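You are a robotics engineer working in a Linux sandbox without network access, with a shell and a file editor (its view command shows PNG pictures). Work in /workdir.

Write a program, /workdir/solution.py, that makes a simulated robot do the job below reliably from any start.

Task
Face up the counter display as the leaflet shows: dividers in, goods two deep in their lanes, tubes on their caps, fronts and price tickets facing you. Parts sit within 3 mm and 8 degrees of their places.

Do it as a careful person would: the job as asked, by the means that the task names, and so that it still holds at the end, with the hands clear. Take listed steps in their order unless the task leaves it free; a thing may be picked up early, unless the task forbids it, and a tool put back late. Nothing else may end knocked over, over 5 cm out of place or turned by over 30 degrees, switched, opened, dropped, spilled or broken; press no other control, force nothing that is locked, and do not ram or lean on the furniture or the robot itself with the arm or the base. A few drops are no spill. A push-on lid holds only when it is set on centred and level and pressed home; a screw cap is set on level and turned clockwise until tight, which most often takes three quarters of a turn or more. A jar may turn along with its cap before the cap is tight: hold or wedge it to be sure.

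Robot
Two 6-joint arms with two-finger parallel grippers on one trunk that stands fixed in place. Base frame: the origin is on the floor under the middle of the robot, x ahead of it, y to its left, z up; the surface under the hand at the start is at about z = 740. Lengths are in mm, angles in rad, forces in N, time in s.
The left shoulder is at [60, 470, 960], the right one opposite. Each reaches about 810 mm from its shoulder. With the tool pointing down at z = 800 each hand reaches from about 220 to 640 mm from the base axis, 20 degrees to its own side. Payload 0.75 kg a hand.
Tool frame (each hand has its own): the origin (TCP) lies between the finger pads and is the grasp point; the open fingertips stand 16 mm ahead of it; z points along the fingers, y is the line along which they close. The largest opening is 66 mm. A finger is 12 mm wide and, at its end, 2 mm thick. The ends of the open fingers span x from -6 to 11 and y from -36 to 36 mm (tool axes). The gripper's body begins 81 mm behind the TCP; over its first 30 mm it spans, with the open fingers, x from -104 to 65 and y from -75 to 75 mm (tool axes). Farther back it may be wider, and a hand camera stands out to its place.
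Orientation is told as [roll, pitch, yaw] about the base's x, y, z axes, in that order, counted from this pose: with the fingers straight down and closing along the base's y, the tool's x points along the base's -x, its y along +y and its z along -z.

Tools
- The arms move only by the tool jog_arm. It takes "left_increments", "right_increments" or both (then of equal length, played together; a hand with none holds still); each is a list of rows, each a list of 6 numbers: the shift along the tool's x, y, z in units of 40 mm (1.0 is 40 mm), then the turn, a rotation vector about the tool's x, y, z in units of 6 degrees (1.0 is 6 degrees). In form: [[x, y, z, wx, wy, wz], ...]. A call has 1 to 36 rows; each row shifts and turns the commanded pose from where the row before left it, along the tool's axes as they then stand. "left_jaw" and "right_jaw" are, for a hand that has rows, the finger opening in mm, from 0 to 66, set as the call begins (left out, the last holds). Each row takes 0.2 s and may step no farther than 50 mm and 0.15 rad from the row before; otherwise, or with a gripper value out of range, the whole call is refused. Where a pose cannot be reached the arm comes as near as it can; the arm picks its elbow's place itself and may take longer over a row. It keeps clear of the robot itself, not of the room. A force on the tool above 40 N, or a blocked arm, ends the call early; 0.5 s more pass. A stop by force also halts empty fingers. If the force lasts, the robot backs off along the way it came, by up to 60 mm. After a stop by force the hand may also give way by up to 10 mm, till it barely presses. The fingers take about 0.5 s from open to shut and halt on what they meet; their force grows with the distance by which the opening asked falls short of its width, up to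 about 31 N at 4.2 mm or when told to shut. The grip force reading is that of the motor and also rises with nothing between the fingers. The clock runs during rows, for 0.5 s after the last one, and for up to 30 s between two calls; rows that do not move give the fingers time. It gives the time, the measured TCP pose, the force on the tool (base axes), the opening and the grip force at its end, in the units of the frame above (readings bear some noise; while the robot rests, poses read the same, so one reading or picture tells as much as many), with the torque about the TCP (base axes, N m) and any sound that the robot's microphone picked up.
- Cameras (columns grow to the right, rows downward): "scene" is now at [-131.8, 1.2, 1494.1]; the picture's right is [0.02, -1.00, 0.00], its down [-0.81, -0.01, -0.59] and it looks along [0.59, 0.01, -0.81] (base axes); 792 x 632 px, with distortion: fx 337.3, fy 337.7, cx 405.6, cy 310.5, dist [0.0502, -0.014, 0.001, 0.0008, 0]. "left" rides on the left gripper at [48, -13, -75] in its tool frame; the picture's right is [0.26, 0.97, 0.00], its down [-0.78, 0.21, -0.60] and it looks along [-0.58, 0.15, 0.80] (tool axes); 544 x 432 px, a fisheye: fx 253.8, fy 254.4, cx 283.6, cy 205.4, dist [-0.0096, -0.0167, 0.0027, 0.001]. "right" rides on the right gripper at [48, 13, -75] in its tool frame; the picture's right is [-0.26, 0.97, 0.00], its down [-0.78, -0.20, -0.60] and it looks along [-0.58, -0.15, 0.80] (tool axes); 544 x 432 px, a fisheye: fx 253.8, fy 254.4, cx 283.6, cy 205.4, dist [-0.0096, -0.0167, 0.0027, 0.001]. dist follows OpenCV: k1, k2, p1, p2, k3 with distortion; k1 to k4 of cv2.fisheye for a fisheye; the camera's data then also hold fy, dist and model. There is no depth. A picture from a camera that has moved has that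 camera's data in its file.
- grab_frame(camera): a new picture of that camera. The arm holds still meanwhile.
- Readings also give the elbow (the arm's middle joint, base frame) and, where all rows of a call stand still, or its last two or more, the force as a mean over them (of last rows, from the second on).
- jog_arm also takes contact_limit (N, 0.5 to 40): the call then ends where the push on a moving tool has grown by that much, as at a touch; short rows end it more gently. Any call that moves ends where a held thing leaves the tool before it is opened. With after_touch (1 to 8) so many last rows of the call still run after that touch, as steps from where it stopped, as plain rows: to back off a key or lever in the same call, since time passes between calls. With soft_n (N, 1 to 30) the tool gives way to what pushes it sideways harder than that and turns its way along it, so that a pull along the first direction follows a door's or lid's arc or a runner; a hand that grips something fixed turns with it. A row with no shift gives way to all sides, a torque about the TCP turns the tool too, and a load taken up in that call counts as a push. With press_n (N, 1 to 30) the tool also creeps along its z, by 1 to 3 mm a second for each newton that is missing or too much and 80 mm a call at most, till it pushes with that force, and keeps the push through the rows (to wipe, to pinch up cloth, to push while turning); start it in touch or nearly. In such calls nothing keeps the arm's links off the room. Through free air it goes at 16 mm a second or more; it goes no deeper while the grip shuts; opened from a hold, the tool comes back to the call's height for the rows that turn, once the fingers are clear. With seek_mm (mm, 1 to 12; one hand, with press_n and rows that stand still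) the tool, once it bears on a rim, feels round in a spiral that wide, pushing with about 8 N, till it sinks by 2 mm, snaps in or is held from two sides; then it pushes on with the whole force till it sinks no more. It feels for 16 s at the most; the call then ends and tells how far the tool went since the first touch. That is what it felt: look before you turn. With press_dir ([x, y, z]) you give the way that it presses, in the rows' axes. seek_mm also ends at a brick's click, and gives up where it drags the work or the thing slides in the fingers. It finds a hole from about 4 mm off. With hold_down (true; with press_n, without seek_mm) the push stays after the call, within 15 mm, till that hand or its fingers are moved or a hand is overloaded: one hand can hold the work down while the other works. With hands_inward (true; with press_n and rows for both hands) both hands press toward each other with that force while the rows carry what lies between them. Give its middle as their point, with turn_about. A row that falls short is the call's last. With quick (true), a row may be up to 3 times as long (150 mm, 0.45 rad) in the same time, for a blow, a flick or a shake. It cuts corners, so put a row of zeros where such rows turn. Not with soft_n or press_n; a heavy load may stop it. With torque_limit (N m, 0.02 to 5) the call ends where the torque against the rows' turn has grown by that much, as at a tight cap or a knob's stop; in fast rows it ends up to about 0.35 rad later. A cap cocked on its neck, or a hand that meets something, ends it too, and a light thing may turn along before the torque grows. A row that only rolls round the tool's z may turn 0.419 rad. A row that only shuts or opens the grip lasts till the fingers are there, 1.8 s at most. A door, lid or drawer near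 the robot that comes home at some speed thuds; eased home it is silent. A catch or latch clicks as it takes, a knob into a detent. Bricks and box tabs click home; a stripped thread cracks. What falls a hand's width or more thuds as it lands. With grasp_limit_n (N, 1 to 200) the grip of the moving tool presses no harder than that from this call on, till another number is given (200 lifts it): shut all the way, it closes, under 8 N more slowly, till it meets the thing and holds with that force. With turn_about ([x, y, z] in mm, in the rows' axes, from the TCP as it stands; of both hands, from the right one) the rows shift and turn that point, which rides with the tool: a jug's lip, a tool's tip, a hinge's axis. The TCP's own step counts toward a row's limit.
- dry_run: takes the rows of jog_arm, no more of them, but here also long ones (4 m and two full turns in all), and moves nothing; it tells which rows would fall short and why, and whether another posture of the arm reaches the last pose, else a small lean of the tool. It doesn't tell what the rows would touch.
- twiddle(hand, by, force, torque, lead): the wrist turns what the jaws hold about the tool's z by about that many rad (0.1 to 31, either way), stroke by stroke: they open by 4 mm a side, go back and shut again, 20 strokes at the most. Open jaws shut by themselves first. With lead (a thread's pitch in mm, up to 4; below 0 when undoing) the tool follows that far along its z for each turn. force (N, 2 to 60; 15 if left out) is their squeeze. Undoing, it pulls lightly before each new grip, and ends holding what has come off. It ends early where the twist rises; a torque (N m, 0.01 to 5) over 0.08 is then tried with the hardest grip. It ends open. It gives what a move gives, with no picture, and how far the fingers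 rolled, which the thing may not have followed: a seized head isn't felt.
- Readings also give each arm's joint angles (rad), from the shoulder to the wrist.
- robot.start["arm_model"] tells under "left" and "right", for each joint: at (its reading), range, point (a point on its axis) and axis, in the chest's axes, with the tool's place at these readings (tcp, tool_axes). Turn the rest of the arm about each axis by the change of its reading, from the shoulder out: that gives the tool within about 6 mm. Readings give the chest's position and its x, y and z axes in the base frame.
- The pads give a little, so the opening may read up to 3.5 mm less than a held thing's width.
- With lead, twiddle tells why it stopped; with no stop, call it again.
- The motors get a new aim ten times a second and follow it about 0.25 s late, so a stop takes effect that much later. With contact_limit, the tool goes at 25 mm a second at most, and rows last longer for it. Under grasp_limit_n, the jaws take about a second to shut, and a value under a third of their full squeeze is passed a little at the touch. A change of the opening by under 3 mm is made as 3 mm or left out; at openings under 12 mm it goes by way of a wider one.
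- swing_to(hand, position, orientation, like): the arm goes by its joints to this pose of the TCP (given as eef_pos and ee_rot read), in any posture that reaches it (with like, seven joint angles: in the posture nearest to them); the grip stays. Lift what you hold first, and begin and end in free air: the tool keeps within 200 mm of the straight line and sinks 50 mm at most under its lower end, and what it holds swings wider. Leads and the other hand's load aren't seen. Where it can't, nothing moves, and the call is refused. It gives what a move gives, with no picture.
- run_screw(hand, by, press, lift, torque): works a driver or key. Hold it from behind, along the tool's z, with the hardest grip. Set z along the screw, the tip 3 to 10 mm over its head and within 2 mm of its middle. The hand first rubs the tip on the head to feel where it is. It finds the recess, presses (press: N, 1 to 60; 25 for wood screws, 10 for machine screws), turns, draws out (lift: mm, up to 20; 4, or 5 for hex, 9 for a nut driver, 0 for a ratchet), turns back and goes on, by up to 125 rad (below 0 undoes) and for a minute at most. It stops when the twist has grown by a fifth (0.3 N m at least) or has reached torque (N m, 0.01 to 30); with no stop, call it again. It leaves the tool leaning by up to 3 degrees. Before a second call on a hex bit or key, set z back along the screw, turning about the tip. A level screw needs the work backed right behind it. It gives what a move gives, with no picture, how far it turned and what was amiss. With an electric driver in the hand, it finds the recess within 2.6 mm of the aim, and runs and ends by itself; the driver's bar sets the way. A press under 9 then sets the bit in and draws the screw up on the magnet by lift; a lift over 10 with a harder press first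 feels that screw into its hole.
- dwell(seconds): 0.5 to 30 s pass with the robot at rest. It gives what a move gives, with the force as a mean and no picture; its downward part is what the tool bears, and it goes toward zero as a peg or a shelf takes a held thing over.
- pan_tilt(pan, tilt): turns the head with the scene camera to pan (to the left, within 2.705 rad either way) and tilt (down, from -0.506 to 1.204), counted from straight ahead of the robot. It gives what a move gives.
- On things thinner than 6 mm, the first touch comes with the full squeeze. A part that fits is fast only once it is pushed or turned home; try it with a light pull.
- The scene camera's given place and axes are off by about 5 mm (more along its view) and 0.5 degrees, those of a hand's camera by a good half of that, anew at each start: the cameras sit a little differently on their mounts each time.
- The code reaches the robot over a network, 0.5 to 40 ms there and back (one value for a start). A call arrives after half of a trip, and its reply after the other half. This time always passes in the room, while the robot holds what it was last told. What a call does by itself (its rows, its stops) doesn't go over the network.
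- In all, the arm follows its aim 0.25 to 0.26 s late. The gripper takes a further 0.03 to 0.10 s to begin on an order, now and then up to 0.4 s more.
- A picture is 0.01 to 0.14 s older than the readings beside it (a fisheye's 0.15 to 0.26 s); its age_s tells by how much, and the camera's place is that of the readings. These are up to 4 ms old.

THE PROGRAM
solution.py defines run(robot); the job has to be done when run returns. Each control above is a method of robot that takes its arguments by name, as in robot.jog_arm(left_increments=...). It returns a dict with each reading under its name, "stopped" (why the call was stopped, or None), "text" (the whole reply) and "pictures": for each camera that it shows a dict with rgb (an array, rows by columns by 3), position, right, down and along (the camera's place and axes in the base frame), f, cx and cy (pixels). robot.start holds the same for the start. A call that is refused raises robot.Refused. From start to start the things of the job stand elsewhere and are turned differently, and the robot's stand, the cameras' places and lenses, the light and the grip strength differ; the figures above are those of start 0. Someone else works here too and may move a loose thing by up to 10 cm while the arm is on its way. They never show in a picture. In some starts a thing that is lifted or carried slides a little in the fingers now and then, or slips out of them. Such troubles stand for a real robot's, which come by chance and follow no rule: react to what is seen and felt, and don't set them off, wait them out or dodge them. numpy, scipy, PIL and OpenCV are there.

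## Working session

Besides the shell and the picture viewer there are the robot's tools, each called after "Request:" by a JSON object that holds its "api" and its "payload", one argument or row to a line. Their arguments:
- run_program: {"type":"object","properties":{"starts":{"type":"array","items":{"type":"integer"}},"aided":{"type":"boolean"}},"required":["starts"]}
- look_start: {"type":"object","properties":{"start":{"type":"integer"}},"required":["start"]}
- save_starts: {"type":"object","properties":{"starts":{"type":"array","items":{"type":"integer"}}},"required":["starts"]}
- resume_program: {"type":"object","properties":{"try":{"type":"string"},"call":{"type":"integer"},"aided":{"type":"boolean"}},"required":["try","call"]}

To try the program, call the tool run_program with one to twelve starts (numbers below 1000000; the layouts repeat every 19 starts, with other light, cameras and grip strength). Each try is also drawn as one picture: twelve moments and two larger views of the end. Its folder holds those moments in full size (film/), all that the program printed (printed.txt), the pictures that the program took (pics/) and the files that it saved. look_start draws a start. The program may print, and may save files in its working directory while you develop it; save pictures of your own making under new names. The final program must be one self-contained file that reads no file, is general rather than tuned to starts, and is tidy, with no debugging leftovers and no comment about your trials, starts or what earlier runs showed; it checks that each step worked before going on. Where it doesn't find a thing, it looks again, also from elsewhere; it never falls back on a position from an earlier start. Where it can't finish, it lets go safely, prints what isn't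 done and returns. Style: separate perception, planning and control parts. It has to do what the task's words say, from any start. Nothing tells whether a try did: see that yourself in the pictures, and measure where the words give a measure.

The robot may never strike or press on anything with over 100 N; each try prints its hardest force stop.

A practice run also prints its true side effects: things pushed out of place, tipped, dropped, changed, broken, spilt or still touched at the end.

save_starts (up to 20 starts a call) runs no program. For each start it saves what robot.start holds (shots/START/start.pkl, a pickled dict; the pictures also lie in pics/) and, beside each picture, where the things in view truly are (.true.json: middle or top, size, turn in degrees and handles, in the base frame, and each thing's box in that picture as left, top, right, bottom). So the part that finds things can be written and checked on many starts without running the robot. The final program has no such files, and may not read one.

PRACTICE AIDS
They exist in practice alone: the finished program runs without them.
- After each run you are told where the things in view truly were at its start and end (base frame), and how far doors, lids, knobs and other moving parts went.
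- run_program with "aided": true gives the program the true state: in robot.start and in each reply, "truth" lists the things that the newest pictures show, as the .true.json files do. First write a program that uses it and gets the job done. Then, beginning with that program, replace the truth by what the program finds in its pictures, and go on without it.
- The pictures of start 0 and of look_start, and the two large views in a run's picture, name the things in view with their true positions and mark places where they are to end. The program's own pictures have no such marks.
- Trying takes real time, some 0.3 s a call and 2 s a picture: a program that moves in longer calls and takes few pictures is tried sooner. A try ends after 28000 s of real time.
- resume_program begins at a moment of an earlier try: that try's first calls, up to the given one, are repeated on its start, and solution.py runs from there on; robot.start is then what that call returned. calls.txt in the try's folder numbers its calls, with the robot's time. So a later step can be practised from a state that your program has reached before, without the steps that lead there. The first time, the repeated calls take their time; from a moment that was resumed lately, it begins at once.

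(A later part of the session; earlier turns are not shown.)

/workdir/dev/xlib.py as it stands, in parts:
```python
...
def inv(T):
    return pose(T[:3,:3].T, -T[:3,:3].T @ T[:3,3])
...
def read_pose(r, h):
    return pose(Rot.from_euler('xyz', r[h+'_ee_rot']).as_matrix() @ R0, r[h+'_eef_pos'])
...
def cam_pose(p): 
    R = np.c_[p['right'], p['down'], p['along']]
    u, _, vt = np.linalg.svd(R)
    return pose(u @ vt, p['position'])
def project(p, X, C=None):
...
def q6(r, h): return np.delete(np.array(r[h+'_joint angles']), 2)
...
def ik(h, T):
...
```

```bash
cd /workdir/dev; cat > an3.py <<'EOF'
exec(open('xlib.py').read())
log=pickle.load(open('../runs/005_start0/log.pkl','rb'))
prev=None
for i,e in enumerate(log):
    h=e['h']; q=q6(e,h); qc=min(ik(h,e['cmd']),key=lambda x:np.abs(x-q).sum())
    M=read_pose(e,h)
    if prev is not None:
        f=lambda v:' '.join('%4d'%round(x) for x in v)
        print('%3d %-5s %5.1f dcmd %s | dq %s | q-cmd %s | err %s'%(i,e['tag'],e['t'],f(1000*(qc-pc)),f(1000*(q-prev)),f(1000*(q-qc)),' '.join('%5.1f'%x for x in M[:3,3]-e['cmd'][:3,3])))
    prev=q;pc=qc
EOF
python3 an3.py | head -112
```

```text
  1 go      8.8 dcmd  -22  296  -45 -284 -191  321 | dq  -18  298  -45 -284 -186  314 | q-cmd    1    7   16    2    3   -2 | err  -3.8  -3.7 -10.8
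  2 dwell  11.3 dcmd    0    0    0    0    0    0 | dq   -1    4   -4   -2   -2    0 | q-cmd    0   11   12    0    1   -2 | err  -2.6  -3.3 -10.7
  3 dwell  13.9 dcmd    0    0    0    0    0    0 | dq    0    0   -1    0    0    0 | q-cmd    0   11   11    0    1   -2 | err  -2.1  -3.0 -10.4
  4 dwell  16.4 dcmd    0    0    0    0    0    0 | dq    0    0   -2    0   -2    2 | q-cmd    0   11    9    0   -1    0 | err  -2.0  -2.8 -10.1
  5 zero   17.9 dcmd    0    0    0    0    0    0 | dq    0    1   -2    0    0    0 | q-cmd    0   12    7    0   -1    0 | err  -1.8  -2.7 -10.1
  6 step   18.6 dcmd    0   -5   -3   13    5  -14 | dq    0    0    0    9    0  -11 | q-cmd    0   17   10   -4   -6    4 | err  -2.2  -2.6 -13.6
  7 step   19.3 dcmd    0   -5   -3   13    5  -14 | dq   -2    0   -2   13    4  -14 | q-cmd   -2   21   11   -4   -6    4 | err  -2.5  -2.7 -17.1
  8 step   20.0 dcmd    0   -5   -3   12    5  -14 | dq    0    0   -1    7    3  -10 | q-cmd   -2   26   14   -9   -8    7 | err  -2.5  -3.0 -20.0
  9 step   20.7 dcmd    0   -4   -3   12    5  -14 | dq    0    0   -4   18    7  -18 | q-cmd   -2   30   13   -3   -6    3 | err  -2.6  -3.2 -22.7
 10 step   21.4 dcmd    0   -4   -3   12    5  -13 | dq    0    0   -3   12    5  -14 | q-cmd   -2   35   13   -3   -6    2 | err  -2.9  -3.6 -26.0
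 11 step   22.2 dcmd    0   -4   -4   12    5  -13 | dq    0    0   -4   11    7  -10 | q-cmd   -2   39   13   -4   -4    6 | err  -3.0  -3.8 -28.5
 12 step   22.9 dcmd    0   -4   -4   12    5  -13 | dq    2    0   -7   14    5  -16 | q-cmd    0   43   10   -1   -4    3 | err  -2.6  -3.3 -29.4
 13 step   23.6 dcmd    0   -4   -4   11    5  -13 | dq    0   -1   -3   12    6  -14 | q-cmd    0   47   10   -1   -3    1 | err  -2.7  -2.9 -31.6
 14 step   24.3 dcmd    0   -4   -4   11    5  -13 | dq    0    0   -4   12    7  -14 | q-cmd    0   51   10    0   -1    0 | err  -3.1  -3.5 -34.8
 15 step   25.0 dcmd    0   -4   -4   11    5  -12 | dq    0   -4   -2    9    1  -10 | q-cmd    0   51   12   -2   -6    3 | err  -2.9  -3.3 -35.6
 16 step   25.8 dcmd    0    4    4  -11   -5   12 | dq    0    0   -1    0    2    0 | q-cmd    0   47    7    9    2  -10 | err  -2.7  -3.3 -31.6
 17 step   26.5 dcmd    0    4    4  -11   -5   13 | dq    0    0    0  -16   -3   19 | q-cmd    0   43    3    4    4   -4 | err  -1.5  -2.9 -27.0
 18 step   27.2 dcmd    0    4    4  -11   -5   13 | dq    0    0    1  -14   -6   17 | q-cmd    0   38    1    2    3    1 | err  -0.7  -2.3 -23.1
 19 step   27.9 dcmd    0    4    4  -12   -5   13 | dq    0   -2    0  -10   -3   11 | q-cmd    0   32   -3    3    5   -1 | err  -0.3  -1.9 -19.4
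 20 step   28.6 dcmd    0    4    4  -12   -5   13 | dq    0    0    0   -7   -4    7 | q-cmd    0   28   -7    8    6   -8 | err   0.1  -1.6 -15.8
 21 step   29.3 dcmd    0    4    3  -12   -5   13 | dq    0    0    0  -13   -5   14 | q-cmd    0   23  -10    7    6   -7 | err   0.5  -0.6 -11.9
 22 step   30.0 dcmd    0    4    3  -12   -5   14 | dq    0    0    7  -15   -7   19 | q-cmd    0   19   -6    4    4   -2 | err   0.4  -0.7  -9.7
 23 step   30.8 dcmd    0    5    3  -12   -5   14 | dq    0    0    4   -9   -2   10 | q-cmd    0   14   -6    7    7   -5 | err   0.1  -0.8  -7.6
 24 step   31.6 dcmd    0    5    3  -13   -5   14 | dq    0    2    3  -16   -5   16 | q-cmd    0   12   -6    4    6   -3 | err   0.2  -0.5  -5.0
 25 step   32.3 dcmd    0    5    3  -13   -5   14 | dq    0    0    6  -14   -3   16 | q-cmd    0    7   -3    3    8   -2 | err  -0.1  -1.2  -3.1
 26 step   33.0 dcmd    4    7  -12    6    6   -4 | dq    1    5    0    0    0    0 | q-cmd   -3    5    9   -3    2    3 | err  -0.7  -3.8  -6.9
 27 step   33.7 dcmd    4    7  -12    6    6   -4 | dq    4    7   -7    9    0   -7 | q-cmd   -3    6   14    0   -4    0 | err  -1.6  -4.3  -9.3
 28 step   34.4 dcmd    4    7  -12    6    6   -5 | dq    3   11  -16    9    7   -7 | q-cmd   -4   10   10    3   -3   -2 | err  -0.7  -3.8  -9.2
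 29 step   35.1 dcmd    4    7  -12    6    6   -5 | dq    4    5  -12    7    7   -7 | q-cmd   -5    8   10    4   -3   -5 | err  -0.7  -3.7  -9.0
 30 step   35.9 dcmd    4    7  -12    6    6   -5 | dq    5    7  -14    7    7   -7 | q-cmd   -4    8    9    5   -2   -7 | err  -0.6  -3.8  -8.6
 31 step   36.6 dcmd    4    7  -13    6    6   -5 | dq    3    5   -5    1    5    0 | q-cmd   -5    6   16    0   -3   -2 | err  -1.4  -4.7  -9.3
 32 step   37.3 dcmd    4    7  -13    6    6   -5 | dq    6    7  -13    2    5    0 | q-cmd   -3    6   16   -4   -4    2 | err  -1.3  -4.7  -9.9
 33 step   38.0 dcmd    4    7  -13    6    6   -5 | dq    3    7  -14    9    5   -5 | q-cmd   -4    6   15    0   -6    2 | err  -1.2  -4.4  -9.4
 34 step   38.7 dcmd    4    7  -13    6    6   -5 | dq    4    9  -15    7    7   -7 | q-cmd   -4    8   13    1   -5    0 | err  -1.4  -3.9  -9.8
 35 step   39.4 dcmd    4    7  -13    6    6   -5 | dq    5    9  -14    7    9   -5 | q-cmd   -3    9   12    2   -3   -1 | err  -1.1  -3.7  -9.4
 36 step   40.1 dcmd   -4   -7   13   -6   -6    5 | dq    0    0    0   -2    0    1 | q-cmd    1   17   -1    6    4   -4 | err  -1.0  -0.7  -9.3
 37 step   40.9 dcmd   -4   -7   13   -6   -6    5 | dq   -2    0   12   -9   -7    7 | q-cmd    3   24   -2    3    3   -2 | err  -1.8   0.0 -13.2
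 38 step   41.6 dcmd   -4   -7   13   -6   -6    5 | dq   -5    0   14   -5   -7    4 | q-cmd    2   31   -1    3    3   -3 | err  -1.8  -0.8 -18.0
 39 step   42.3 dcmd   -4   -7   13   -6   -6    5 | dq   -4   -2   10   -3   -3    3 | q-cmd    2   36   -4    6    6   -4 | err  -2.2  -0.7 -21.7
 40 step   43.0 dcmd   -4   -7   13   -6   -6    5 | dq   -5    0   11   -6   -7    2 | q-cmd    1   43   -5    6    5   -7 | err  -1.7  -1.2 -24.7
 41 step   43.7 dcmd   -4   -7   12   -6   -6    5 | dq   -5   -2   16   -7   -7    7 | q-cmd    0   48   -2    5    4   -5 | err  -2.1  -2.2 -28.8
 42 step   44.4 dcmd   -4   -7   12   -6   -6    5 | dq    0   -3   10   -7   -6    7 | q-cmd    5   52   -4    4    5   -2 | err  -2.8  -0.7 -29.4
 43 step   45.1 dcmd   -4   -7   12   -6   -6    5 | dq   -5   -7   11   -5   -5    3 | q-cmd    4   52   -5    5    6   -4 | err  -2.9  -0.3 -29.2
 44 step   45.9 dcmd   -4   -7   12   -6   -6    4 | dq   -5   -9   10   -3   -5    2 | q-cmd    3   49   -7    8    7   -6 | err  -1.9  -0.8 -27.3
 45 step   46.6 dcmd   -4   -7   12   -6   -6    4 | dq   -4   -9   16   -9   -9    5 | q-cmd    3   47   -3    5    4   -6 | err  -2.5  -1.3 -28.3
 46 step   47.3 dcmd   -5    6  -11   11   -1  -14 | dq   -5    0    0    5    0   -8 | q-cmd    3   41    8   -1    5    1 | err  -4.5  -3.4 -28.3
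 47 step   48.0 dcmd   -5    6  -11   11   -1  -14 | dq   -5    0   -7   12    0  -16 | q-cmd    3   35   12    0    5   -1 | err  -4.5  -3.9 -26.0
 48 step   48.7 dcmd   -5    6  -11   11    0  -14 | dq   -6    0   -9    7   -1  -11 | q-cmd    1   29   14   -4    5    2 | err  -4.2  -3.9 -22.9
 49 step   49.4 dcmd   -5    6  -11   11    0  -15 | dq   -3    0  -16   21    0  -24 | q-cmd    3   22    9    6    5   -7 | err  -3.6  -2.6 -17.7
 50 step   50.1 dcmd   -5    6  -11   11    0  -15 | dq   -4    0   -7    4    0   -7 | q-cmd    3   16   13   -1    5    1 | err  -4.3  -2.5 -14.9
 51 step   50.9 dcmd   -5    6  -11   11    0  -15 | dq   -5    0  -14   16    0  -19 | q-cmd    3   10   11    4    5   -3 | err  -3.7  -2.0 -10.6
 52 step   51.6 dcmd   -4    6  -12   11    0  -15 | dq   -5    4  -10    8    0  -12 | q-cmd    2    7   12    0    5   -1 | err  -4.0  -2.3  -9.8
 53 step   52.3 dcmd   -4    7  -12   12    0  -15 | dq   -4    5  -11   11    0  -14 | q-cmd    3    6   13    0    4    0 | err  -3.9  -2.6  -9.4
 54 step   53.0 dcmd   -4    7  -12   12    0  -15 | dq   -5    9   -8    7    0  -11 | q-cmd    2    8   17   -5    4    4 | err  -3.9  -3.1 -10.7
 55 step   53.7 dcmd   -4    7  -12   12    1  -15 | dq   -5    7  -16   17    0  -19 | q-cmd    2    8   13    0    3    1 | err  -3.5  -2.5 -10.6
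 56 step   54.5 dcmd    4   -7   12  -12   -1   15 | dq    0    1   -2    0    0    2 | q-cmd   -3   16   -1   12    4  -13 | err  -0.2  -2.2 -10.6
 57 step   55.2 dcmd    4   -7   12  -12    0   15 | dq    3    0    4  -15    0   17 | q-cmd   -4   23   -9    9    4  -11 | err   1.7  -1.6 -11.4
 58 step   55.9 dcmd    4   -7   12  -12    0   15 | dq    6    0   12  -13    0   18 | q-cmd   -3   29   -9    7    5   -8 | err   1.3  -1.8 -15.5
 59 step   56.6 dcmd    4   -6   12  -11    0   15 | dq    5    0   14  -12   -2   15 | q-cmd   -2   36   -6    7    3   -7 | err   0.5  -2.1 -19.9
 60 step   57.3 dcmd    5   -6   11  -11    0   15 | dq    3    0   10  -14    0   20 | q-cmd   -4   42   -8    4    3   -2 | err   0.5  -2.6 -23.7
 61 step   58.0 dcmd    5   -6   11  -11    0   15 | dq    4    0   13   -7    0    7 | q-cmd   -4   48   -6    8    3  -10 | err   0.3  -3.0 -27.2
 62 step   58.7 dcmd    5   -6   11  -11    0   15 | dq    3   -7   12  -10    0   14 | q-cmd   -6   48   -5    9    3  -11 | err   0.1  -3.7 -28.2
 63 step   59.5 dcmd    5   -6   11  -11    0   14 | dq    4   -7   15  -16    0   20 | q-cmd   -6   47   -1    4    2   -5 | err   0.4  -5.3 -28.6
 64 step   60.2 dcmd    5   -6   11  -11    1   14 | dq    5   -5   11  -12    0   16 | q-cmd   -6   48   -1    3    2   -3 | err   0.3  -4.5 -28.7
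 65 step   60.9 dcmd    5   -6   11  -11    1   14 | dq    5   -7   10  -11    0   14 | q-cmd   -6   47   -2    3    1   -4 | err   0.4  -4.5 -28.7
 66 swing  61.6 dcmd    0   -8   -5   21    8  -24 | dq    4   -7    0   16    3  -16 | q-cmd   -2   48    3   -2   -4    4 | err  -1.9  -3.6 -30.6
 67 swing  62.4 dcmd    0    8    5  -21   -8   24 | dq    0    0    2  -14    0   16 | q-cmd   -2   40    0    5    4   -4 | err  -0.8  -3.7 -24.4
 68 swing  63.1 dcmd   -5    6  -11   11   -1  -14 | dq    0    0    0    4    0   -7 | q-cmd    3   34   11   -2    5    4 | err  -4.1  -3.6 -24.5
 69 swing  63.8 dcmd    4    7  -12    6    6   -4 | dq    0    0  -10    8    0   -7 | q-cmd   -1   27   13    0   -2    1 | err  -2.9  -4.5 -21.7
 70 swing  64.7 dcmd    0  -43  -35  115   50 -129 | dq    0  -22  -30  108   46 -124 | q-cmd   -1   48   18   -6   -6    6 | err  -3.3  -4.2 -34.8
 71 swing  65.6 dcmd    0   43   35 -115  -50  129 | dq    0    0   12  -99  -39  115 | q-cmd   -1    5   -5    9    5   -8 | err   0.7  -1.3  -2.2
 72 swing  66.3 dcmd    0    0    0    0    0    0 | dq    0    1    2   -4    0    2 | q-cmd   -1    6   -3    5    5   -6 | err   0.3  -1.3  -2.9
 73 swing  67.1 dcmd  -45  -64  112  -59  -60   42 | dq  -40  -21  108  -61  -59   46 | q-cmd    3   49   -8    4    6   -2 | err  -1.7  -0.5 -27.5
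 74 swing  68.0 dcmd   45   64 -112   59   60  -42 | dq   38   20  -87   53   49  -35 | q-cmd   -3    5   18   -3   -5    5 | err  -2.6  -4.4  -9.2
 75 zero   69.1 dcmd    0    0    0    0    0    0 | dq    2    0   -2    0    2    0 | q-cmd   -1    5   16   -3   -3    5 | err  -2.3  -4.0  -9.0
 76 step   69.8 dcmd    0    5    3  -13   -4   14 | dq    0    3   -2   -9    0    8 | q-cmd   -1    4   11    1    2   -1 | err  -1.8  -3.9  -6.7
 77 step   70.6 dcmd    0    5    3  -13   -4   14 | dq    0    7    0  -12   -2   14 | q-cmd   -1    6    8    1    4   -1 | err  -1.5  -3.8  -7.5
 78 step   71.3 dcmd    0    5    3  -13   -4   14 | dq    0    5    0  -14   -7   16 | q-cmd   -1    6    5    0    2    0 | err  -0.9  -2.8  -6.6
 79 go     72.4 dcmd    0 -107   14   22    8  -24 | dq    3  -66    9   21    9  -26 | q-cmd    1   47    0    0    3   -2 | err  -0.9  -0.0 -28.6
 80 j0     73.7 dcmd   60    0    0    0    0    0 | dq   58   -2    7  -11    0   14 | q-cmd   -1   45    7  -11    3   12 | err   0.0  -2.9 -29.0
 81 j0     74.4 dcmd  -15    0    0    0    0    0 | dq  -12   -2    0   16   -2  -18 | q-cmd    2   43    7    5    1   -6 | err  -2.3  -1.3 -30.0
 82 j0     75.2 dcmd  -15    0    0    0    0    0 | dq  -16   -1    0   -5   -4    9 | q-cmd    1   42    7    0   -3    3 | err  -2.1  -1.2 -28.8
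 83 j0     75.9 dcmd  -15    0    0    0    0    0 | dq  -16    0    2   -5   -3    4 | q-cmd    0   42    9   -5   -6    7 | err  -1.7  -0.7 -28.0
 84 j0     76.7 dcmd  -15    0    0    0    0    0 | dq  -10    0    0   -4    7    3 | q-cmd    5   42    9   -9    1   10 | err  -3.2   0.4 -28.1
 85 j0     78.0 dcmd  -60    0    0    0    0    0 | dq  -67   -2    0    0   -9   -5 | q-cmd   -2   40    9   -9   -8    5 | err  -1.1  -1.3 -27.2
 86 j0     78.7 dcmd   15    0    0    0    0    0 | dq   13    0    0    0    5    2 | q-cmd   -4   40    9   -9   -3    7 | err   0.1  -3.6 -27.0
 87 j0     79.4 dcmd   15    0    0    0    0    0 | dq   15    0    0   -5    0   10 | q-cmd   -4   40    9  -14   -3   17 | err   0.4  -3.6 -26.9
 88 j0     80.1 dcmd   15    0    0    0    0    0 | dq   14    0    0   21    6  -24 | q-cmd   -5   40    9    7    3   -7 | err  -0.8  -4.1 -28.4
 89 j0     80.8 dcmd   15    0    0    0    0    0 | dq   14    0    0    2    0   -2 | q-cmd   -6   40    9    9    3   -9 | err  -0.2  -4.9 -28.1
 90 j1     82.2 dcmd    0   60    0    0    0    0 | dq    2   23   -2   -6   -2    7 | q-cmd   -4    3    7    3    1   -2 | err  -0.8  -3.6  -4.7
 91 j1     82.9 dcmd    0  -15    0    0    0    0 | dq    0    1    0   14    0  -21 | q-cmd   -4   19    7   17    1  -23 | err  -1.7  -3.4 -15.4
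 92 j1     83.6 dcmd    0  -15    0    0    0    0 | dq    0   -1    0   -3    0    7 | q-cmd   -4   33    7   14    1  -16 | err  -1.5  -3.4 -24.0
 93 j1     84.3 dcmd    0  -15    0    0    0    0 | dq    0    0    0  -14    0   17 | q-cmd   -4   48    7    0    1    1 | err  -1.0  -3.8 -31.3
 94 j1     85.1 dcmd    0  -15    0    0    0    0 | dq    0  -14    0   16    0  -19 | q-cmd   -4   49    7   16    1  -18 | err  -1.5  -2.8 -32.7
 95 j1     86.4 dcmd    0  -60    0    0    0    0 | dq    2  -63    0   -6    0   11 | q-cmd   -2   46    7   10    1   -7 | err  -0.5  -0.9 -31.7
 96 j1     87.1 dcmd    0   15    0    0    0    0 | dq    0    0    0  -12    0   10 | q-cmd   -2   31    7   -2    1    3 | err  -0.3  -1.4 -21.2
 97 j1     87.8 dcmd    0   15    0    0    0    0 | dq    0    0    0    0    0    2 | q-cmd   -2   16    7   -2    1    5 | err  -0.6  -1.7 -12.0
 98 j1     88.6 dcmd    0   15    0    0    0    0 | dq    0    5    0    4   -5   -9 | q-cmd   -2    6    7    2   -4   -4 | err  -0.7  -1.2  -6.1
 99 j1     89.3 dcmd    0   15    0    0    0    0 | dq    0   12   -2    0    0    0 | q-cmd   -2    3    5    2   -4   -4 | err  -0.5  -1.4  -4.2
100 j2     90.4 dcmd    0    0   60    0    0    0 | dq   -2    2   58   -9    0    9 | q-cmd   -4    5    3   -7   -4    5 | err   0.7  -1.6  -3.9
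101 j2     91.1 dcmd    0    0  -15    0    0    0 | dq    0    2   -5    9    3   -5 | q-cmd   -4    7   13    2   -1    0 | err  -1.2  -4.2  -9.0
102 j2     92.0 dcmd    0    0  -15    0    0    0 | dq    0    0   -9   -6   -3    0 | q-cmd   -4    7   19   -4   -4    0 | err  -2.1  -5.0 -11.6
103 j2     92.7 dcmd    0    0  -15    0    0    0 | dq    0    0  -16    2    1    1 | q-cmd   -4    7   18   -2   -3    1 | err  -1.8  -4.6 -11.4
104 j2     93.5 dcmd    0    0  -15    0    0    0 | dq    0    0  -21    5    2   -5 | q-cmd   -4    7   12    3   -1   -4 | err  -0.9  -3.6  -9.4
105 j2     94.6 dcmd    0    0  -60    0    0    0 | dq    0    2  -55    2    4    4 | q-cmd   -4    9   17    5    3    0 | err  -1.5  -4.6 -12.6
106 j2     95.3 dcmd    0    0   15    0    0    0 | dq    0    0    0    5   -2  -11 | q-cmd   -4    9    2   10    1  -11 | err   0.2  -1.8  -6.3
107 j2     96.0 dcmd    0    0   15    0    0    0 | dq    2    0   12  -12   -2   16 | q-cmd   -2    9   -1   -2   -1    5 | err   1.2  -1.0  -4.6
108 j2     96.7 dcmd    0    0   15    0    0    0 | dq    0    0   14    2    0   -9 | q-cmd   -2    9   -2    0   -1   -4 | err   1.2  -0.6  -3.8
109 j2     97.4 dcmd    0    0   15    0    0    0 | dq    0    0   19   -5   -2   11 | q-cmd   -2    9    2   -5   -3    7 | err   0.7  -1.7  -5.5
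110 j3     98.4 dcmd    0    0    0   60    0    0 | dq    0    0    2   59    2   -7 | q-cmd   -2    9    4   -6   -1    0 | err   0.6  -2.2  -6.2
111 j3     99.1 dcmd    0    0    0  -15    0    0 | dq    0    0    0   -4    0   -2 | q-cmd   -2    9    4    5   -1   -2 | err  -0.1  -2.0  -7.0
112 j3     99.8 dcmd    0    0    0  -15    0    0 | dq    0    0    0   -1    2  -12 | q-cmd   -2    9    4   19    1  -14 | err  -0.8  -1.7  -8.0
```

```bash
mkdir -p /workdir/src && cd /workdir/src && cat > a_geometry.py <<'EOF'
"""Face up the counter display: dividers, back row, front row, price tickets.

Parts of this file: geometry, models, perception, planning, control, the job.
Lengths are in mm, angles in rad; poses are 4 x 4 matrices in the base frame.
"""
import itertools
from dataclasses import dataclass, field

import cv2
import numpy as np
from scipy.spatial import ConvexHull
from scipy.spatial.transform import Rotation

# ======================================================================
# Geometry
# ======================================================================

DEG = np.pi / 180
UP = np.array([0.0, 0.0, 1.0])
TOOL_DOWN = np.diag([-1.0, 1.0, -1.0])


def pose(rotation=None, position=(0, 0, 0)):
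    out = np.eye(4)
    if rotation is not None:
        out[:3, :3] = rotation
    out[:3, 3] = position
    return out


def inverse(t):
    return pose(t[:3, :3].T, -t[:3, :3].T @ t[:3, 3])


def transform(t, points):
    return np.asarray(points, float) @ t[:3, :3].T + t[:3, 3]


def shifted(t, offset):
    return pose(t[:3, :3], t[:3, 3] + offset)


def unit(v):
    v = np.asarray(v, float)
    return v / (np.linalg.norm(v, axis=-1, keepdims=True) + 1e-12)


def turn(vector):
    return cv2.Rodrigues(np.array(vector, float))[0]


def turn_vector(rotation):
    return Rotation.from_matrix(rotation).as_rotvec()


def turn_x(angle):
    return turn((angle, 0, 0))


def turn_y(angle):
    return turn((0, angle, 0))


def turn_z(angle):
    return turn((0, 0, angle))


def nudged(t, step, pivot=None):
    """The pose shifted by step[:3] and turned by step[3:] about a pivot, all in base axes."""
    pivot = t[:3, 3] if pivot is None else pivot
    rotation = turn(step[3:])
    return pose(rotation @ t[:3, :3], pivot + rotation @ (t[:3, 3] - pivot) + step[:3])


def difference(a, b):
    """The step that nudges pose b onto pose a."""
    return np.r_[a[:3, 3] - b[:3, 3], turn_vector(a[:3, :3] @ b[:3, :3].T)]


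def standing(x, y, z, yaw=0.0):
    return pose(turn_z(yaw), (x, y, z))


def yaw_of(t):
    return np.arctan2(t[1, 0] - t[0, 1], t[0, 0] + t[1, 1])


def tilt_of(t):
    return np.arccos(np.clip(t[2, 2], -1, 1))


def wrap(angle, period=2 * np.pi):
    return (angle + period / 2) % period - period / 2


def corners(xs, ys, zs):
    return np.array(list(itertools.product(xs, ys, zs)), float)


class Solid:
    """A convex piece of a model: its corners, face planes, edges and colour."""

    def __init__(self, points, colour, tracked=True):
        self.points = np.asarray(points, float)
        self.colour = colour
        self.tracked = tracked
        hull = ConvexHull(self.points)
        self.planes = np.unique(np.round(hull.equations, 6), axis=0)
        face, slot = np.nonzero(hull.neighbors > np.arange(len(hull.simplices))[:, None])
        sides = np.stack([hull.equations[face], hull.equations[hull.neighbors[face, slot]]], 1)
        bend = np.sum(sides[:, 0, :3] * sides[:, 1, :3], 1)
        real = bend < 1 - 1e-8
        self.edges = hull.simplices[face[:, None], (slot[:, None] + [1, 2]) % 3][real]
        self.sides = sides[real]
        self.sharp = bend[real] < 0.75

    def outline(self, eye):
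        """The edges that bound or crease the solid as seen from a point."""
        facing = self.sides[..., :3] @ eye + self.sides[..., 3] > 0
        return self.edges[(facing[:, 0] != facing[:, 1]) | (self.sharp & facing[:, 0])]


class Shape:
    """A rigid model made of convex solids."""

    def __init__(self, solids):
        self.solids = solids
        self.planes = np.vstack([s.planes for s in solids])
        self.starts = np.cumsum([0] + [len(s.planes) for s in solids[:-1]])
        self.points = np.vstack([s.points for s in solids])
        self.centre = (self.points.min(0) + self.points.max(0)) / 2
        self.radius = np.linalg.norm(self.points - self.centre, axis=1).max()

    def cast(self, eye, rays):
        """Depth, colour and normal where unit rays from a point first meet the shape."""
        count = len(rays)
        depth, colour, normal = np.full(count, np.inf), np.zeros((count, 3)), np.zeros((count, 3))
        offset = self.centre - eye
        near = np.flatnonzero(offset @ offset - (rays @ offset) ** 2 < self.radius ** 2)
        if not len(near):
            return depth, colour, normal
        slope = (self.planes[:, :3] @ rays[near].T + 1e-9).astype(np.float32)
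        height = (self.planes[:, :3] @ eye + self.planes[:, 3]).astype(np.float32)
        reach = -height[:, None] / slope
        entering = np.where(slope < 0, reach, -np.inf)
        leaving = np.where(slope > 0, reach, np.inf)
        for solid, start in zip(self.solids, self.starts):
            rows = slice(start, start + len(solid.planes))
            entry = entering[rows].max(0)
            hit = (entry > 0) & (entry < leaving[rows].min(0)) & (entry < depth[near])
            if hit.any():
                index = near[hit]
                depth[index] = entry[hit]
                normal[index] = solid.planes[entering[rows][:, hit].argmax(0), :3]
                colour[index] = (solid.colour(eye + rays[index] * depth[index, None])
                                 if callable(solid.colour) else solid.colour)
        return depth, colour, normal


@dataclass(eq=False)
class Body:
    """A shape at a pose."""
    shape: Shape
    pose: np.ndarray
EOF
cat > c_vision.py <<'EOF'


# ======================================================================
# Perception: cameras and edge tracking
# ======================================================================

OPPONENT = np.array([[1 / 3, 1 / 3, 1 / 3], [1.0, -1.0, 0.0], [0.6, 0.6, -1.2]], np.float32)


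class View:
    """A picture with its lens and the pose of its camera."""

    def __init__(self, picture):
        self.rgb = picture["rgb"].astype(np.float32)
        self.fisheye = picture["model"] == "fisheye"
        self.focal = np.array([picture["f"], picture["fy"]])
        self.middle = np.array([picture["cx"], picture["cy"]])
        self.dist = np.array(picture["dist"], float)
        u, _, vt = np.linalg.svd(np.c_[picture["right"], picture["down"], picture["along"]])
        self.pose = pose(u @ vt, picture["position"])
        self.gain = np.ones(3)

    def distort(self, xy):
        k, r2 = self.dist, np.sum(xy * xy, -1, keepdims=True)
        if self.fisheye:
            return xy * (1 + r2 * (k[0] + r2 * (k[1] + r2 * (k[2] + r2 * k[3]))))
        r2 = np.minimum(r2, 3.0)
        cross = 2 * xy[..., :1] * xy[..., 1:]
        return (xy * (1 + r2 * (k[0] + r2 * (k[1] + r2 * k[4])))
                + cross * k[[2, 3]] + (r2 + 2 * xy * xy) * k[[3, 2]])

    def pixels(self, points, camera=None):
        camera = self.pose if camera is None else camera
        local = (np.asarray(points, float) - camera[:3, 3]) @ camera[:3, :3]
        if self.fisheye:
            r = np.linalg.norm(local[..., :2], axis=-1, keepdims=True) + 1e-9
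            xy = local[..., :2] / r * np.arctan2(r, local[..., 2:])
        else:
            xy = local[..., :2] / np.maximum(local[..., 2:], 1.0)
        return self.distort(xy) * self.focal + self.middle

    def rays(self, pixels):
        seen = (np.asarray(pixels, float) - self.middle) / self.focal
        xy = seen.copy()
        for _ in range(6):
            xy += seen - self.distort(xy)
        if self.fisheye:
            r = np.linalg.norm(xy, axis=-1, keepdims=True) + 1e-9
            local = np.concatenate([xy / r * np.sin(r), np.cos(r)], -1)
        else:
            local = unit(np.concatenate([xy, np.ones_like(xy[..., :1])], -1))
        return local @ self.pose[:3, :3].T

    def on_level(self, pixels, z):
        rays, eye = self.rays(pixels), self.pose[:3, 3]
        return eye + rays * ((z - eye[2]) / np.minimum(rays[..., 2], -1e-3))[..., None]

    def shows(self, pixels, margin=4):
        size = np.array(self.rgb.shape[1::-1]) - 1
        inside = np.all((pixels > margin) & (pixels < size - margin), -1)
        if self.fisheye:
            inside &= np.linalg.norm(pixels - self.middle, axis=-1) < IMAGE_CIRCLE - margin
        return inside

    def sample(self, pixels):
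        """Balanced colours at any array of pixel positions."""
        flat = np.asarray(pixels, np.float32).reshape(len(pixels), -1, 2)
        parts = [cv2.remap(self.rgb, flat[i:i + 30000], None, cv2.INTER_LINEAR, borderMode=cv2.BORDER_REPLICATE)
                 for i in range(0, len(flat), 30000)]
        return np.concatenate(parts).reshape(np.shape(pixels)[:-1] + (3,)) * self.gain.astype(np.float32)

    def grid(self, step):
        rows, columns = np.mgrid[step // 2:self.rgb.shape[0]:step, step // 2:self.rgb.shape[1]:step]
        return np.stack([columns, rows], -1).astype(float)


def render(view, bodies, pixels):
    """Depth, expected colour and body index (-1 for none) at a list of pixels."""
    rays, eye = view.rays(pixels), view.pose[:3, 3]
    depth, colour = np.full(len(rays), np.inf), np.tile(WALL_COLOUR, (len(rays), 1))
    owner = np.full(len(rays), -1)
    for index, body in enumerate(bodies):
        rotation = body.pose[:3, :3]
        found, paint, normal = body.shape.cast((eye - body.pose[:3, 3]) @ rotation, rays @ rotation)
        nearer = found < depth
        light = 0.6 + 0.4 * np.clip(normal[nearer] @ rotation[2], -0.5, 1)
        depth[nearer], colour[nearer], owner[nearer] = found[nearer], paint[nearer] * light[:, None], index
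    return depth, colour, owner


def balance(view, bodies):
    """Set the view's colour gains so that its light surfaces look as the models say."""
    pixels = view.grid(16).reshape(-1, 2)
    pixels = pixels[view.shows(pixels)]
    _, expected, owner = render(view, bodies, pixels)
    view.gain = np.ones(3)
    seen = view.sample(pixels) + 1
    light = (owner >= 0) & (expected.min(1) > 150) & (seen.min(1) > 50)
    if light.sum() > 8:
        view.gain = np.median(expected[light] / seen[light], 0)


@dataclass
class Edges:
    """Points on a body's visible edges, with the colour step expected across each."""
    body: Body
    points: np.ndarray
    pixels: np.ndarray
    normals: np.ndarray
    steps: np.ndarray
    source: np.ndarray
    found: np.ndarray = None
    weight: np.ndarray = None


def expected_edges(view, body, bodies, spacing=5.0):
    """Sample the edges of one body that the view should show among all the bodies."""
    eye = transform(inverse(body.pose), view.pose[:3, 3])
    base, pairs = 0, []
    for solid in body.shape.solids:
        if solid.tracked:
            pairs.append(solid.outline(eye) + base)
        base += len(solid.points)
    pairs = np.vstack(pairs)
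    ends = body.shape.points[pairs]
    length = np.linalg.norm(np.diff(view.pixels(transform(body.pose, ends)), axis=1)[:, 0], axis=1)
    count = np.diff(np.floor(np.cumsum(np.r_[0, np.minimum(length, 700)]) / spacing)).astype(int)
    edge = np.repeat(np.arange(len(pairs)), count)
    part = (np.arange(len(edge)) - np.repeat(np.cumsum(count) - count, count) + 0.5) / count[edge]
    run = ends[edge, 1] - ends[edge, 0]
    points = ends[edge, 0] + run * part[:, None]
    pixels = view.pixels(transform(body.pose, points))
    along = unit(view.pixels(transform(body.pose, points + 0.1 * unit(run))) - pixels)
    normals = along[:, ::-1] * [-1, 1]
    index = np.flatnonzero(view.shows(pixels, 6))
    probes = pixels[index] + np.array([-1.2, 1.2, -0.05, 0.05])[:, None, None] * normals[index]
    depth, colour, _ = render(view, bodies, probes.reshape(-1, 2))
    depth, colour = depth.reshape(4, -1), colour.reshape(4, -1, 3) @ OPPONENT.T
    distance = np.linalg.norm(points[index] - eye, axis=1)
    steps = colour[1] - colour[0]
    good = ((depth[2:].max(0) > distance - 0.8) & (depth[:2].min(0) > distance - 25)
            & (np.linalg.norm(steps, axis=1) > 10) & (np.linalg.norm(colour[3] - colour[2], axis=1) > 8))
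    index = index[good]
    return Edges(body, points[index], pixels[index], normals[index], steps[good], np.c_[pairs[edge], part][index])


def edge_response(view, edges, reach, stride=0.5, shift=(0, 0)):
    """Offsets across the edges, and at each the strength of a colour step of the expected kind."""
    gap = max(1, int(round(1 / stride)))
    offsets = np.arange(-int(reach / stride) - gap, int(reach / stride) + gap + 1) * stride
    across = edges.pixels[:, None] + shift + offsets[:, None] * edges.normals[:, None]
    along = edges.normals[:, None, ::-1] * [1, -1]
    profile = sum(view.sample(across + t * along) for t in (-2, -1, 0, 1, 2)) @ OPPONENT.T / 5
    step = profile[:, 2 * gap:] - profile[:, :-2 * gap]
    wanted = np.broadcast_to(edges.steps[:, None], step.shape).copy()
    unsure = np.abs(edges.steps[:, 0]) < 0.5 * np.linalg.norm(edges.steps[:, 1:], axis=1) + 30
    wanted[unsure, :, 0] = np.sign(step[unsure, :, 0]) * np.maximum(np.abs(wanted[unsure, :, 0]), 20)
    return offsets[gap:-gap], np.maximum(np.sum(step * unit(wanted), -1), 0)


def match_edges(view, edges, reach):
    """Find for each edge point the likeliest colour step within reach."""
    if not len(edges.points):
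        edges.found, edges.weight = edges.pixels, np.zeros(0)
        return
    offsets, strength = edge_response(view, edges, reach + 0.5)
    inner = strength[:, 1:-1]
    enough = 0.35 * np.linalg.norm(edges.steps, axis=1, keepdims=True) + 6
    peak = (inner >= strength[:, :-2]) & (inner > strength[:, 2:])
    merit = peak * np.tanh(inner / enough) * np.exp(-0.5 * (offsets[1:-1] / reach) ** 2)
    best, rows = merit.argmax(1) + 1, np.arange(len(merit))
    before, top, after = (strength[rows, best + k] for k in (-1, 0, 1))
    fine = np.clip(0.25 * (after - before) / (2 * top - before - after + 1e-6), -0.25, 0.25)
    edges.found = edges.pixels + (offsets[best] + fine)[:, None] * edges.normals
    edges.weight = (merit.max(1) > 0) * np.clip((top - 4) / enough[:, 0], 0, 1)


def best_shift(view, edge_sets, reach):
    """The shift in the picture that lays the expected edges best on real ones."""
    shifts = np.stack(np.meshgrid(*[np.arange(-reach, reach + 1, 2.0)] * 2), -1).reshape(-1, 2)
    smooth = cv2.GaussianBlur(view.rgb * view.gain.astype(np.float32), (0, 0), 1.5) @ OPPONENT.T
    slopes = np.dstack([cv2.Sobel(smooth, -1, 1, 0), cv2.Sobel(smooth, -1, 0, 1)]) / 2
    pixels, normals, steps = (np.vstack([getattr(e, k) for e in edge_sets]) for k in ("pixels", "normals", "steps"))
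    if not len(pixels):
        return np.zeros(2)
    keep = slice(None, None, 1 + len(pixels) // 300)
    pixels, normals, steps = pixels[keep], normals[keep], steps[keep]
    at = np.clip(np.rint(pixels[:, None] + shifts), 0, np.array(view.rgb.shape[1::-1]) - 1).astype(int)
    filters = (normals[:, :, None] * unit(steps)[:, None, :]).reshape(-1, 6).astype(np.float32)
    strength = np.einsum("nsk,nk->ns", slopes[at[..., 1], at[..., 0]], filters)
    size = np.linalg.norm(steps, axis=1, keepdims=True)
    merit = (np.clip(strength / (0.4 * size + 10), -0.3, 1) * np.minimum(size, 60)).sum(0)
    return shifts[np.argmax(merit * (1 - 0.15 * np.sum(shifts ** 2, 1) / reach ** 2))]


@dataclass
class Fit:
    """What an alignment found: its unknowns, their covariance and how well each body fits."""
    x: np.ndarray
    covariance: np.ndarray
    support: dict
    count: dict


def align(sightings, place, spread, search=0, reaches=(6, 3, 2), start=None):
    """Fit unknowns x so that the models' edges lie on those of the pictures.

    sightings: (view, bodies to track, all bodies in that view) for each picture.
    place(x) sets the poses of the views and bodies; x has mean zero and the given spread
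    (standard deviations, or a covariance). With search, a shift of so many pixels is sought first.
    """
    spread = np.asarray(spread, float)
    prior = np.linalg.inv(np.diag(spread ** 2) if spread.ndim == 1 else spread)
    probe = 1e-3 / np.sqrt(np.diag(prior))
    x = np.zeros(len(prior)) if start is None else np.array(start, float)

    def residuals(values):
        place(values)
        return np.concatenate([np.sum((view.pixels(transform(e.body.pose, e.points)) - e.found) * e.normals, 1)
                               for view, e in sets])

    for reach in ((0,) if search else ()) + tuple(reaches):
        place(x)
        sets = [(view, expected_edges(view, body, bodies)) for view, tracked, bodies in sightings for body in tracked]
        for view, _, _ in sightings:
            own = [e for v, e in sets if v is view]
            shift = None if reach else best_shift(view, own, search)
            for edges in own:
                if reach:
                    match_edges(view, edges, reach)
                else:
                    edges.found, edges.weight = edges.pixels + shift, np.ones(len(edges.pixels))
        weight = np.concatenate([e.weight for _, e in sets])
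        error = residuals(x)
        jacobian = np.stack([(residuals(x + p * d) - error) / p for p, d in zip(probe, np.eye(len(x)))], 1)
        for width in np.array([0.6, 0.45, 0.35, 0.3]) * (reach or 10):
            trust = weight / (1 + (error / width) ** 2) ** 2 / (EDGE_NOISE * max(reach / 2, 1)) ** 2
            information = jacobian.T @ (jacobian * trust[:, None]) + prior
            x = x - np.linalg.solve(information, jacobian.T @ (trust * error) + prior @ x)
            error = residuals(x)
    support, count, first = {}, {}, 0
    for _, edges in sets:
        rows = slice(first, first + len(edges.weight))
        first = rows.stop
        support[edges.body] = support.get(edges.body, 0) + np.sum(weight[rows] * (np.abs(error[rows]) < 1.2))
        count[edges.body] = count.get(edges.body, 0) + len(edges.weight)
    return Fit(x, np.linalg.inv(information), {b: support[b] / max(count[b], 1) for b in count}, count)
EOF
cd ../dev; python3 - <<'EOF'
exec(open('xlib.py').read())
import glob
# mean of the start pictures shows the fingers and the image circle
for h in ['left','right']:
    ims=np.array([cv2.imread(f'../shots/{s}/pics/000_{h}.png') for s in range(19)])
    m=ims.max(0).max(2)
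    ys,xs=np.nonzero(m>60); print(h,np.percentile(np.hypot(xs-283.6,ys-205.4),[99.9,100]))
log=pickle.load(open('../runs/004_start18/log.pkl','rb'))
a=log[4]['pictures']['left']['rgb'][:,:,::-1]
a=(255*(a/255.)**0.5).astype(np.uint8)
cv2.imwrite('../v/a.png',cv2.resize(a,None,fx=3,fy=3,interpolation=cv2.INTER_CUBIC))
print({pickle.load(open(f'../shots/{s}/start.pkl','rb'))['pictures'][h]['cx'] for s in range(19) for h in ['left','right']})
EOF
```

```text
left [276.454 277.39 ]
right [276.302 277.305]
{283.6}
```

View /workdir/v/a.png

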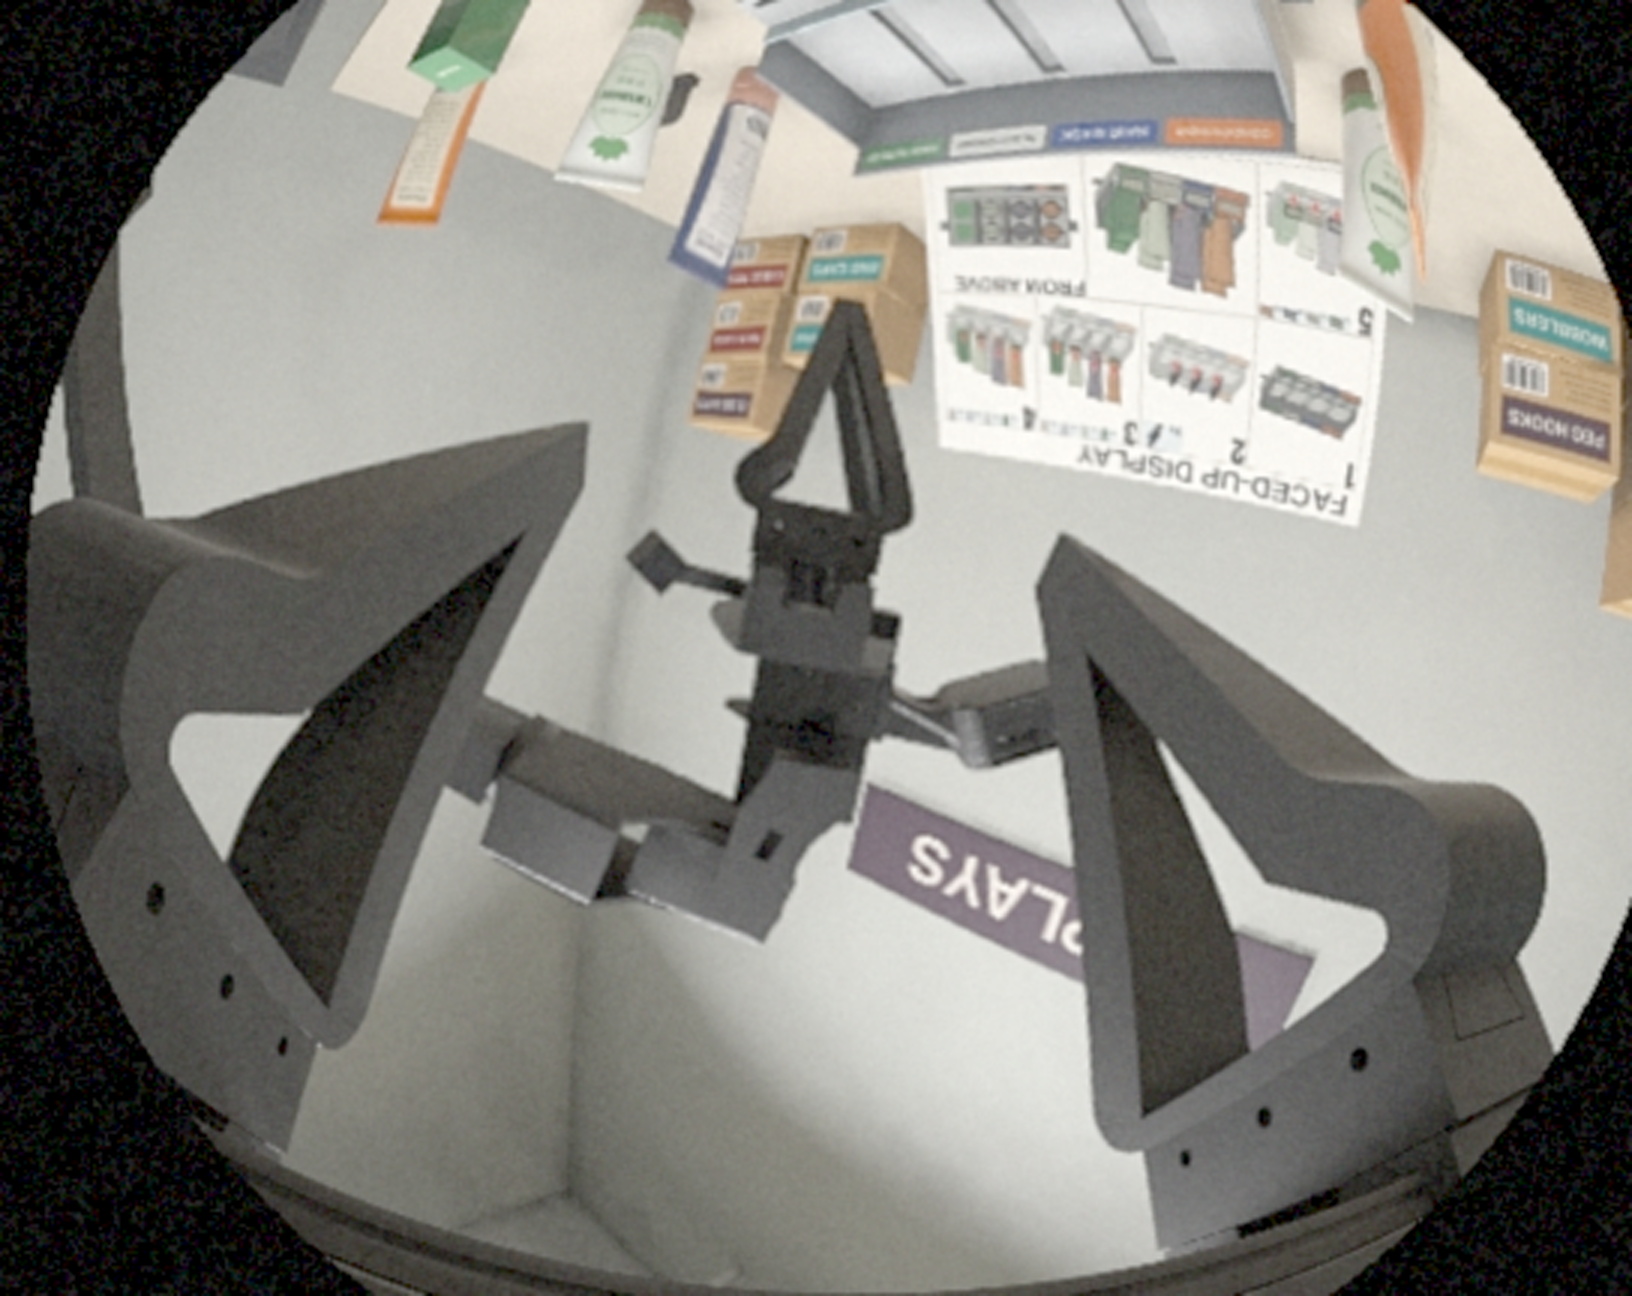

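```bash
cd /workdir/dev; python3 - <<'EOF'
exec(open('xlib.py').read())
log=pickle.load(open('../runs/004_start18/log.pkl','rb'))
p=log[4]['pictures']['left']; C=inv(read_pose(log[4],'left'))@cam_pose(p); print(C, log[4]['left_finger_gap'])
PT=dict(A=[(588,423),(1063,533)],B=[(585,484),(1037,588)],C=[(528,527),(1090,650)],D=[(328,1010),(1142,1118)],E=[(345,1045),(1110,1145)],F=[(310,577),(1310,775)],G=[(122,700),(1450,880)],H=[(168,750),(1387,930)],I1=[(155,897),(1358,1058)],I2=[(227,986),(1264,1117)],I3=[(283,1045),(1185,1158)],J=[(315,1048),(1145,1152)],J2=[(288,1152),(1157,1250)],K=[(75,497),(1500,790)])
for k,(a,b) in PT.items():
    d=rays(p,(np.array([a,b])+.5)/3-.5,C); o=np.array([C[:3,3]]*2); d[0,1]*=-1; o[0,1]*=-1
    A=sum(np.eye(3)-np.outer(x,x) for x in d); bb=sum((np.eye(3)-np.outer(x,x))@y for x,y in zip(d,o))
    X=np.linalg.solve(A,bb); print(k,X,np.linalg.norm(np.cross(X-o[0],d[0])).round(2))
# orthographic re-projection of the right gripper onto its own tool planes
out=[]
for i,ax in [(1,'yz'),(4,'xz'),(5,'yz')]:
    r=log[i]; p=r['pictures']['left']; C=inv(read_pose(r,'right'))@cam_pose(p); print(i,C[:3,3])
    u,v=np.meshgrid(np.arange(-130,110,.5),np.arange(-240,40,.5))
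    X=np.stack([0*u,u,v],-1) if ax=='yz' else np.stack([u,0*u,v],-1)
    uv=project(p,X,C).astype(np.float32)
    im=cv2.remap(p['rgb'][:,:,::-1],uv[...,0],uv[...,1],cv2.INTER_CUBIC); im=(255*(im/255.)**0.5).astype(np.uint8)
    for g in range(-120,110,20): cv2.line(im,((g+130)*2,0),((g+130)*2,560),(0,255,255) if g==0 else (200,150,0),1); cv2.putText(im,str(g),((g+130)*2,555),0,0.35,(0,0,255))
    for g in range(-240,40,20): cv2.line(im,(0,(g+240)*2),(480,(g+240)*2),(0,255,255) if g==0 else (200,150,0),1); cv2.putText(im,str(g),(0,(g+240)*2),0,0.35,(0,0,255))
    out.append(im)
cv2.imwrite('../v/a.png',np.hstack(out))
EOF
```

```text
[[  0.256  -0.777  -0.576  48.112]
 [  0.967   0.205   0.153 -12.983]
 [ -0.001  -0.596   0.803 -75.314]
 [  0.      0.      0.      1.   ]] 66.0
A [-14.596  48.585  56.539] 0.02
B [-27.194  47.481  54.472] 0.35
C [-21.035  49.485  26.746] 0.17
D [-49.411  57.235 -48.3  ] 0.12
E [-59.525  57.452 -49.819] 0.13
F [  2.645  55.849 -24.107] 0.04
G [ 12.993  54.261 -50.436] 1.92
H [  1.248  58.485 -46.87 ] 0.85
I1 [ -9.335  59.891 -56.812] 0.08
I2 [-25.401  58.623 -57.316] 0.04
I3 [-42.411  58.386 -57.367] 0.01
J [-51.527  58.233 -53.733] 0.25
J2 [-51.304  57.645 -70.145] 0.13
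K [ 11.821  84.525 -32.336] 0.06
1 [271.961 -13.1   -60.577]
4 [ 14.507 272.605 -64.636]
5 [272.969 -14.069 -61.569]
```

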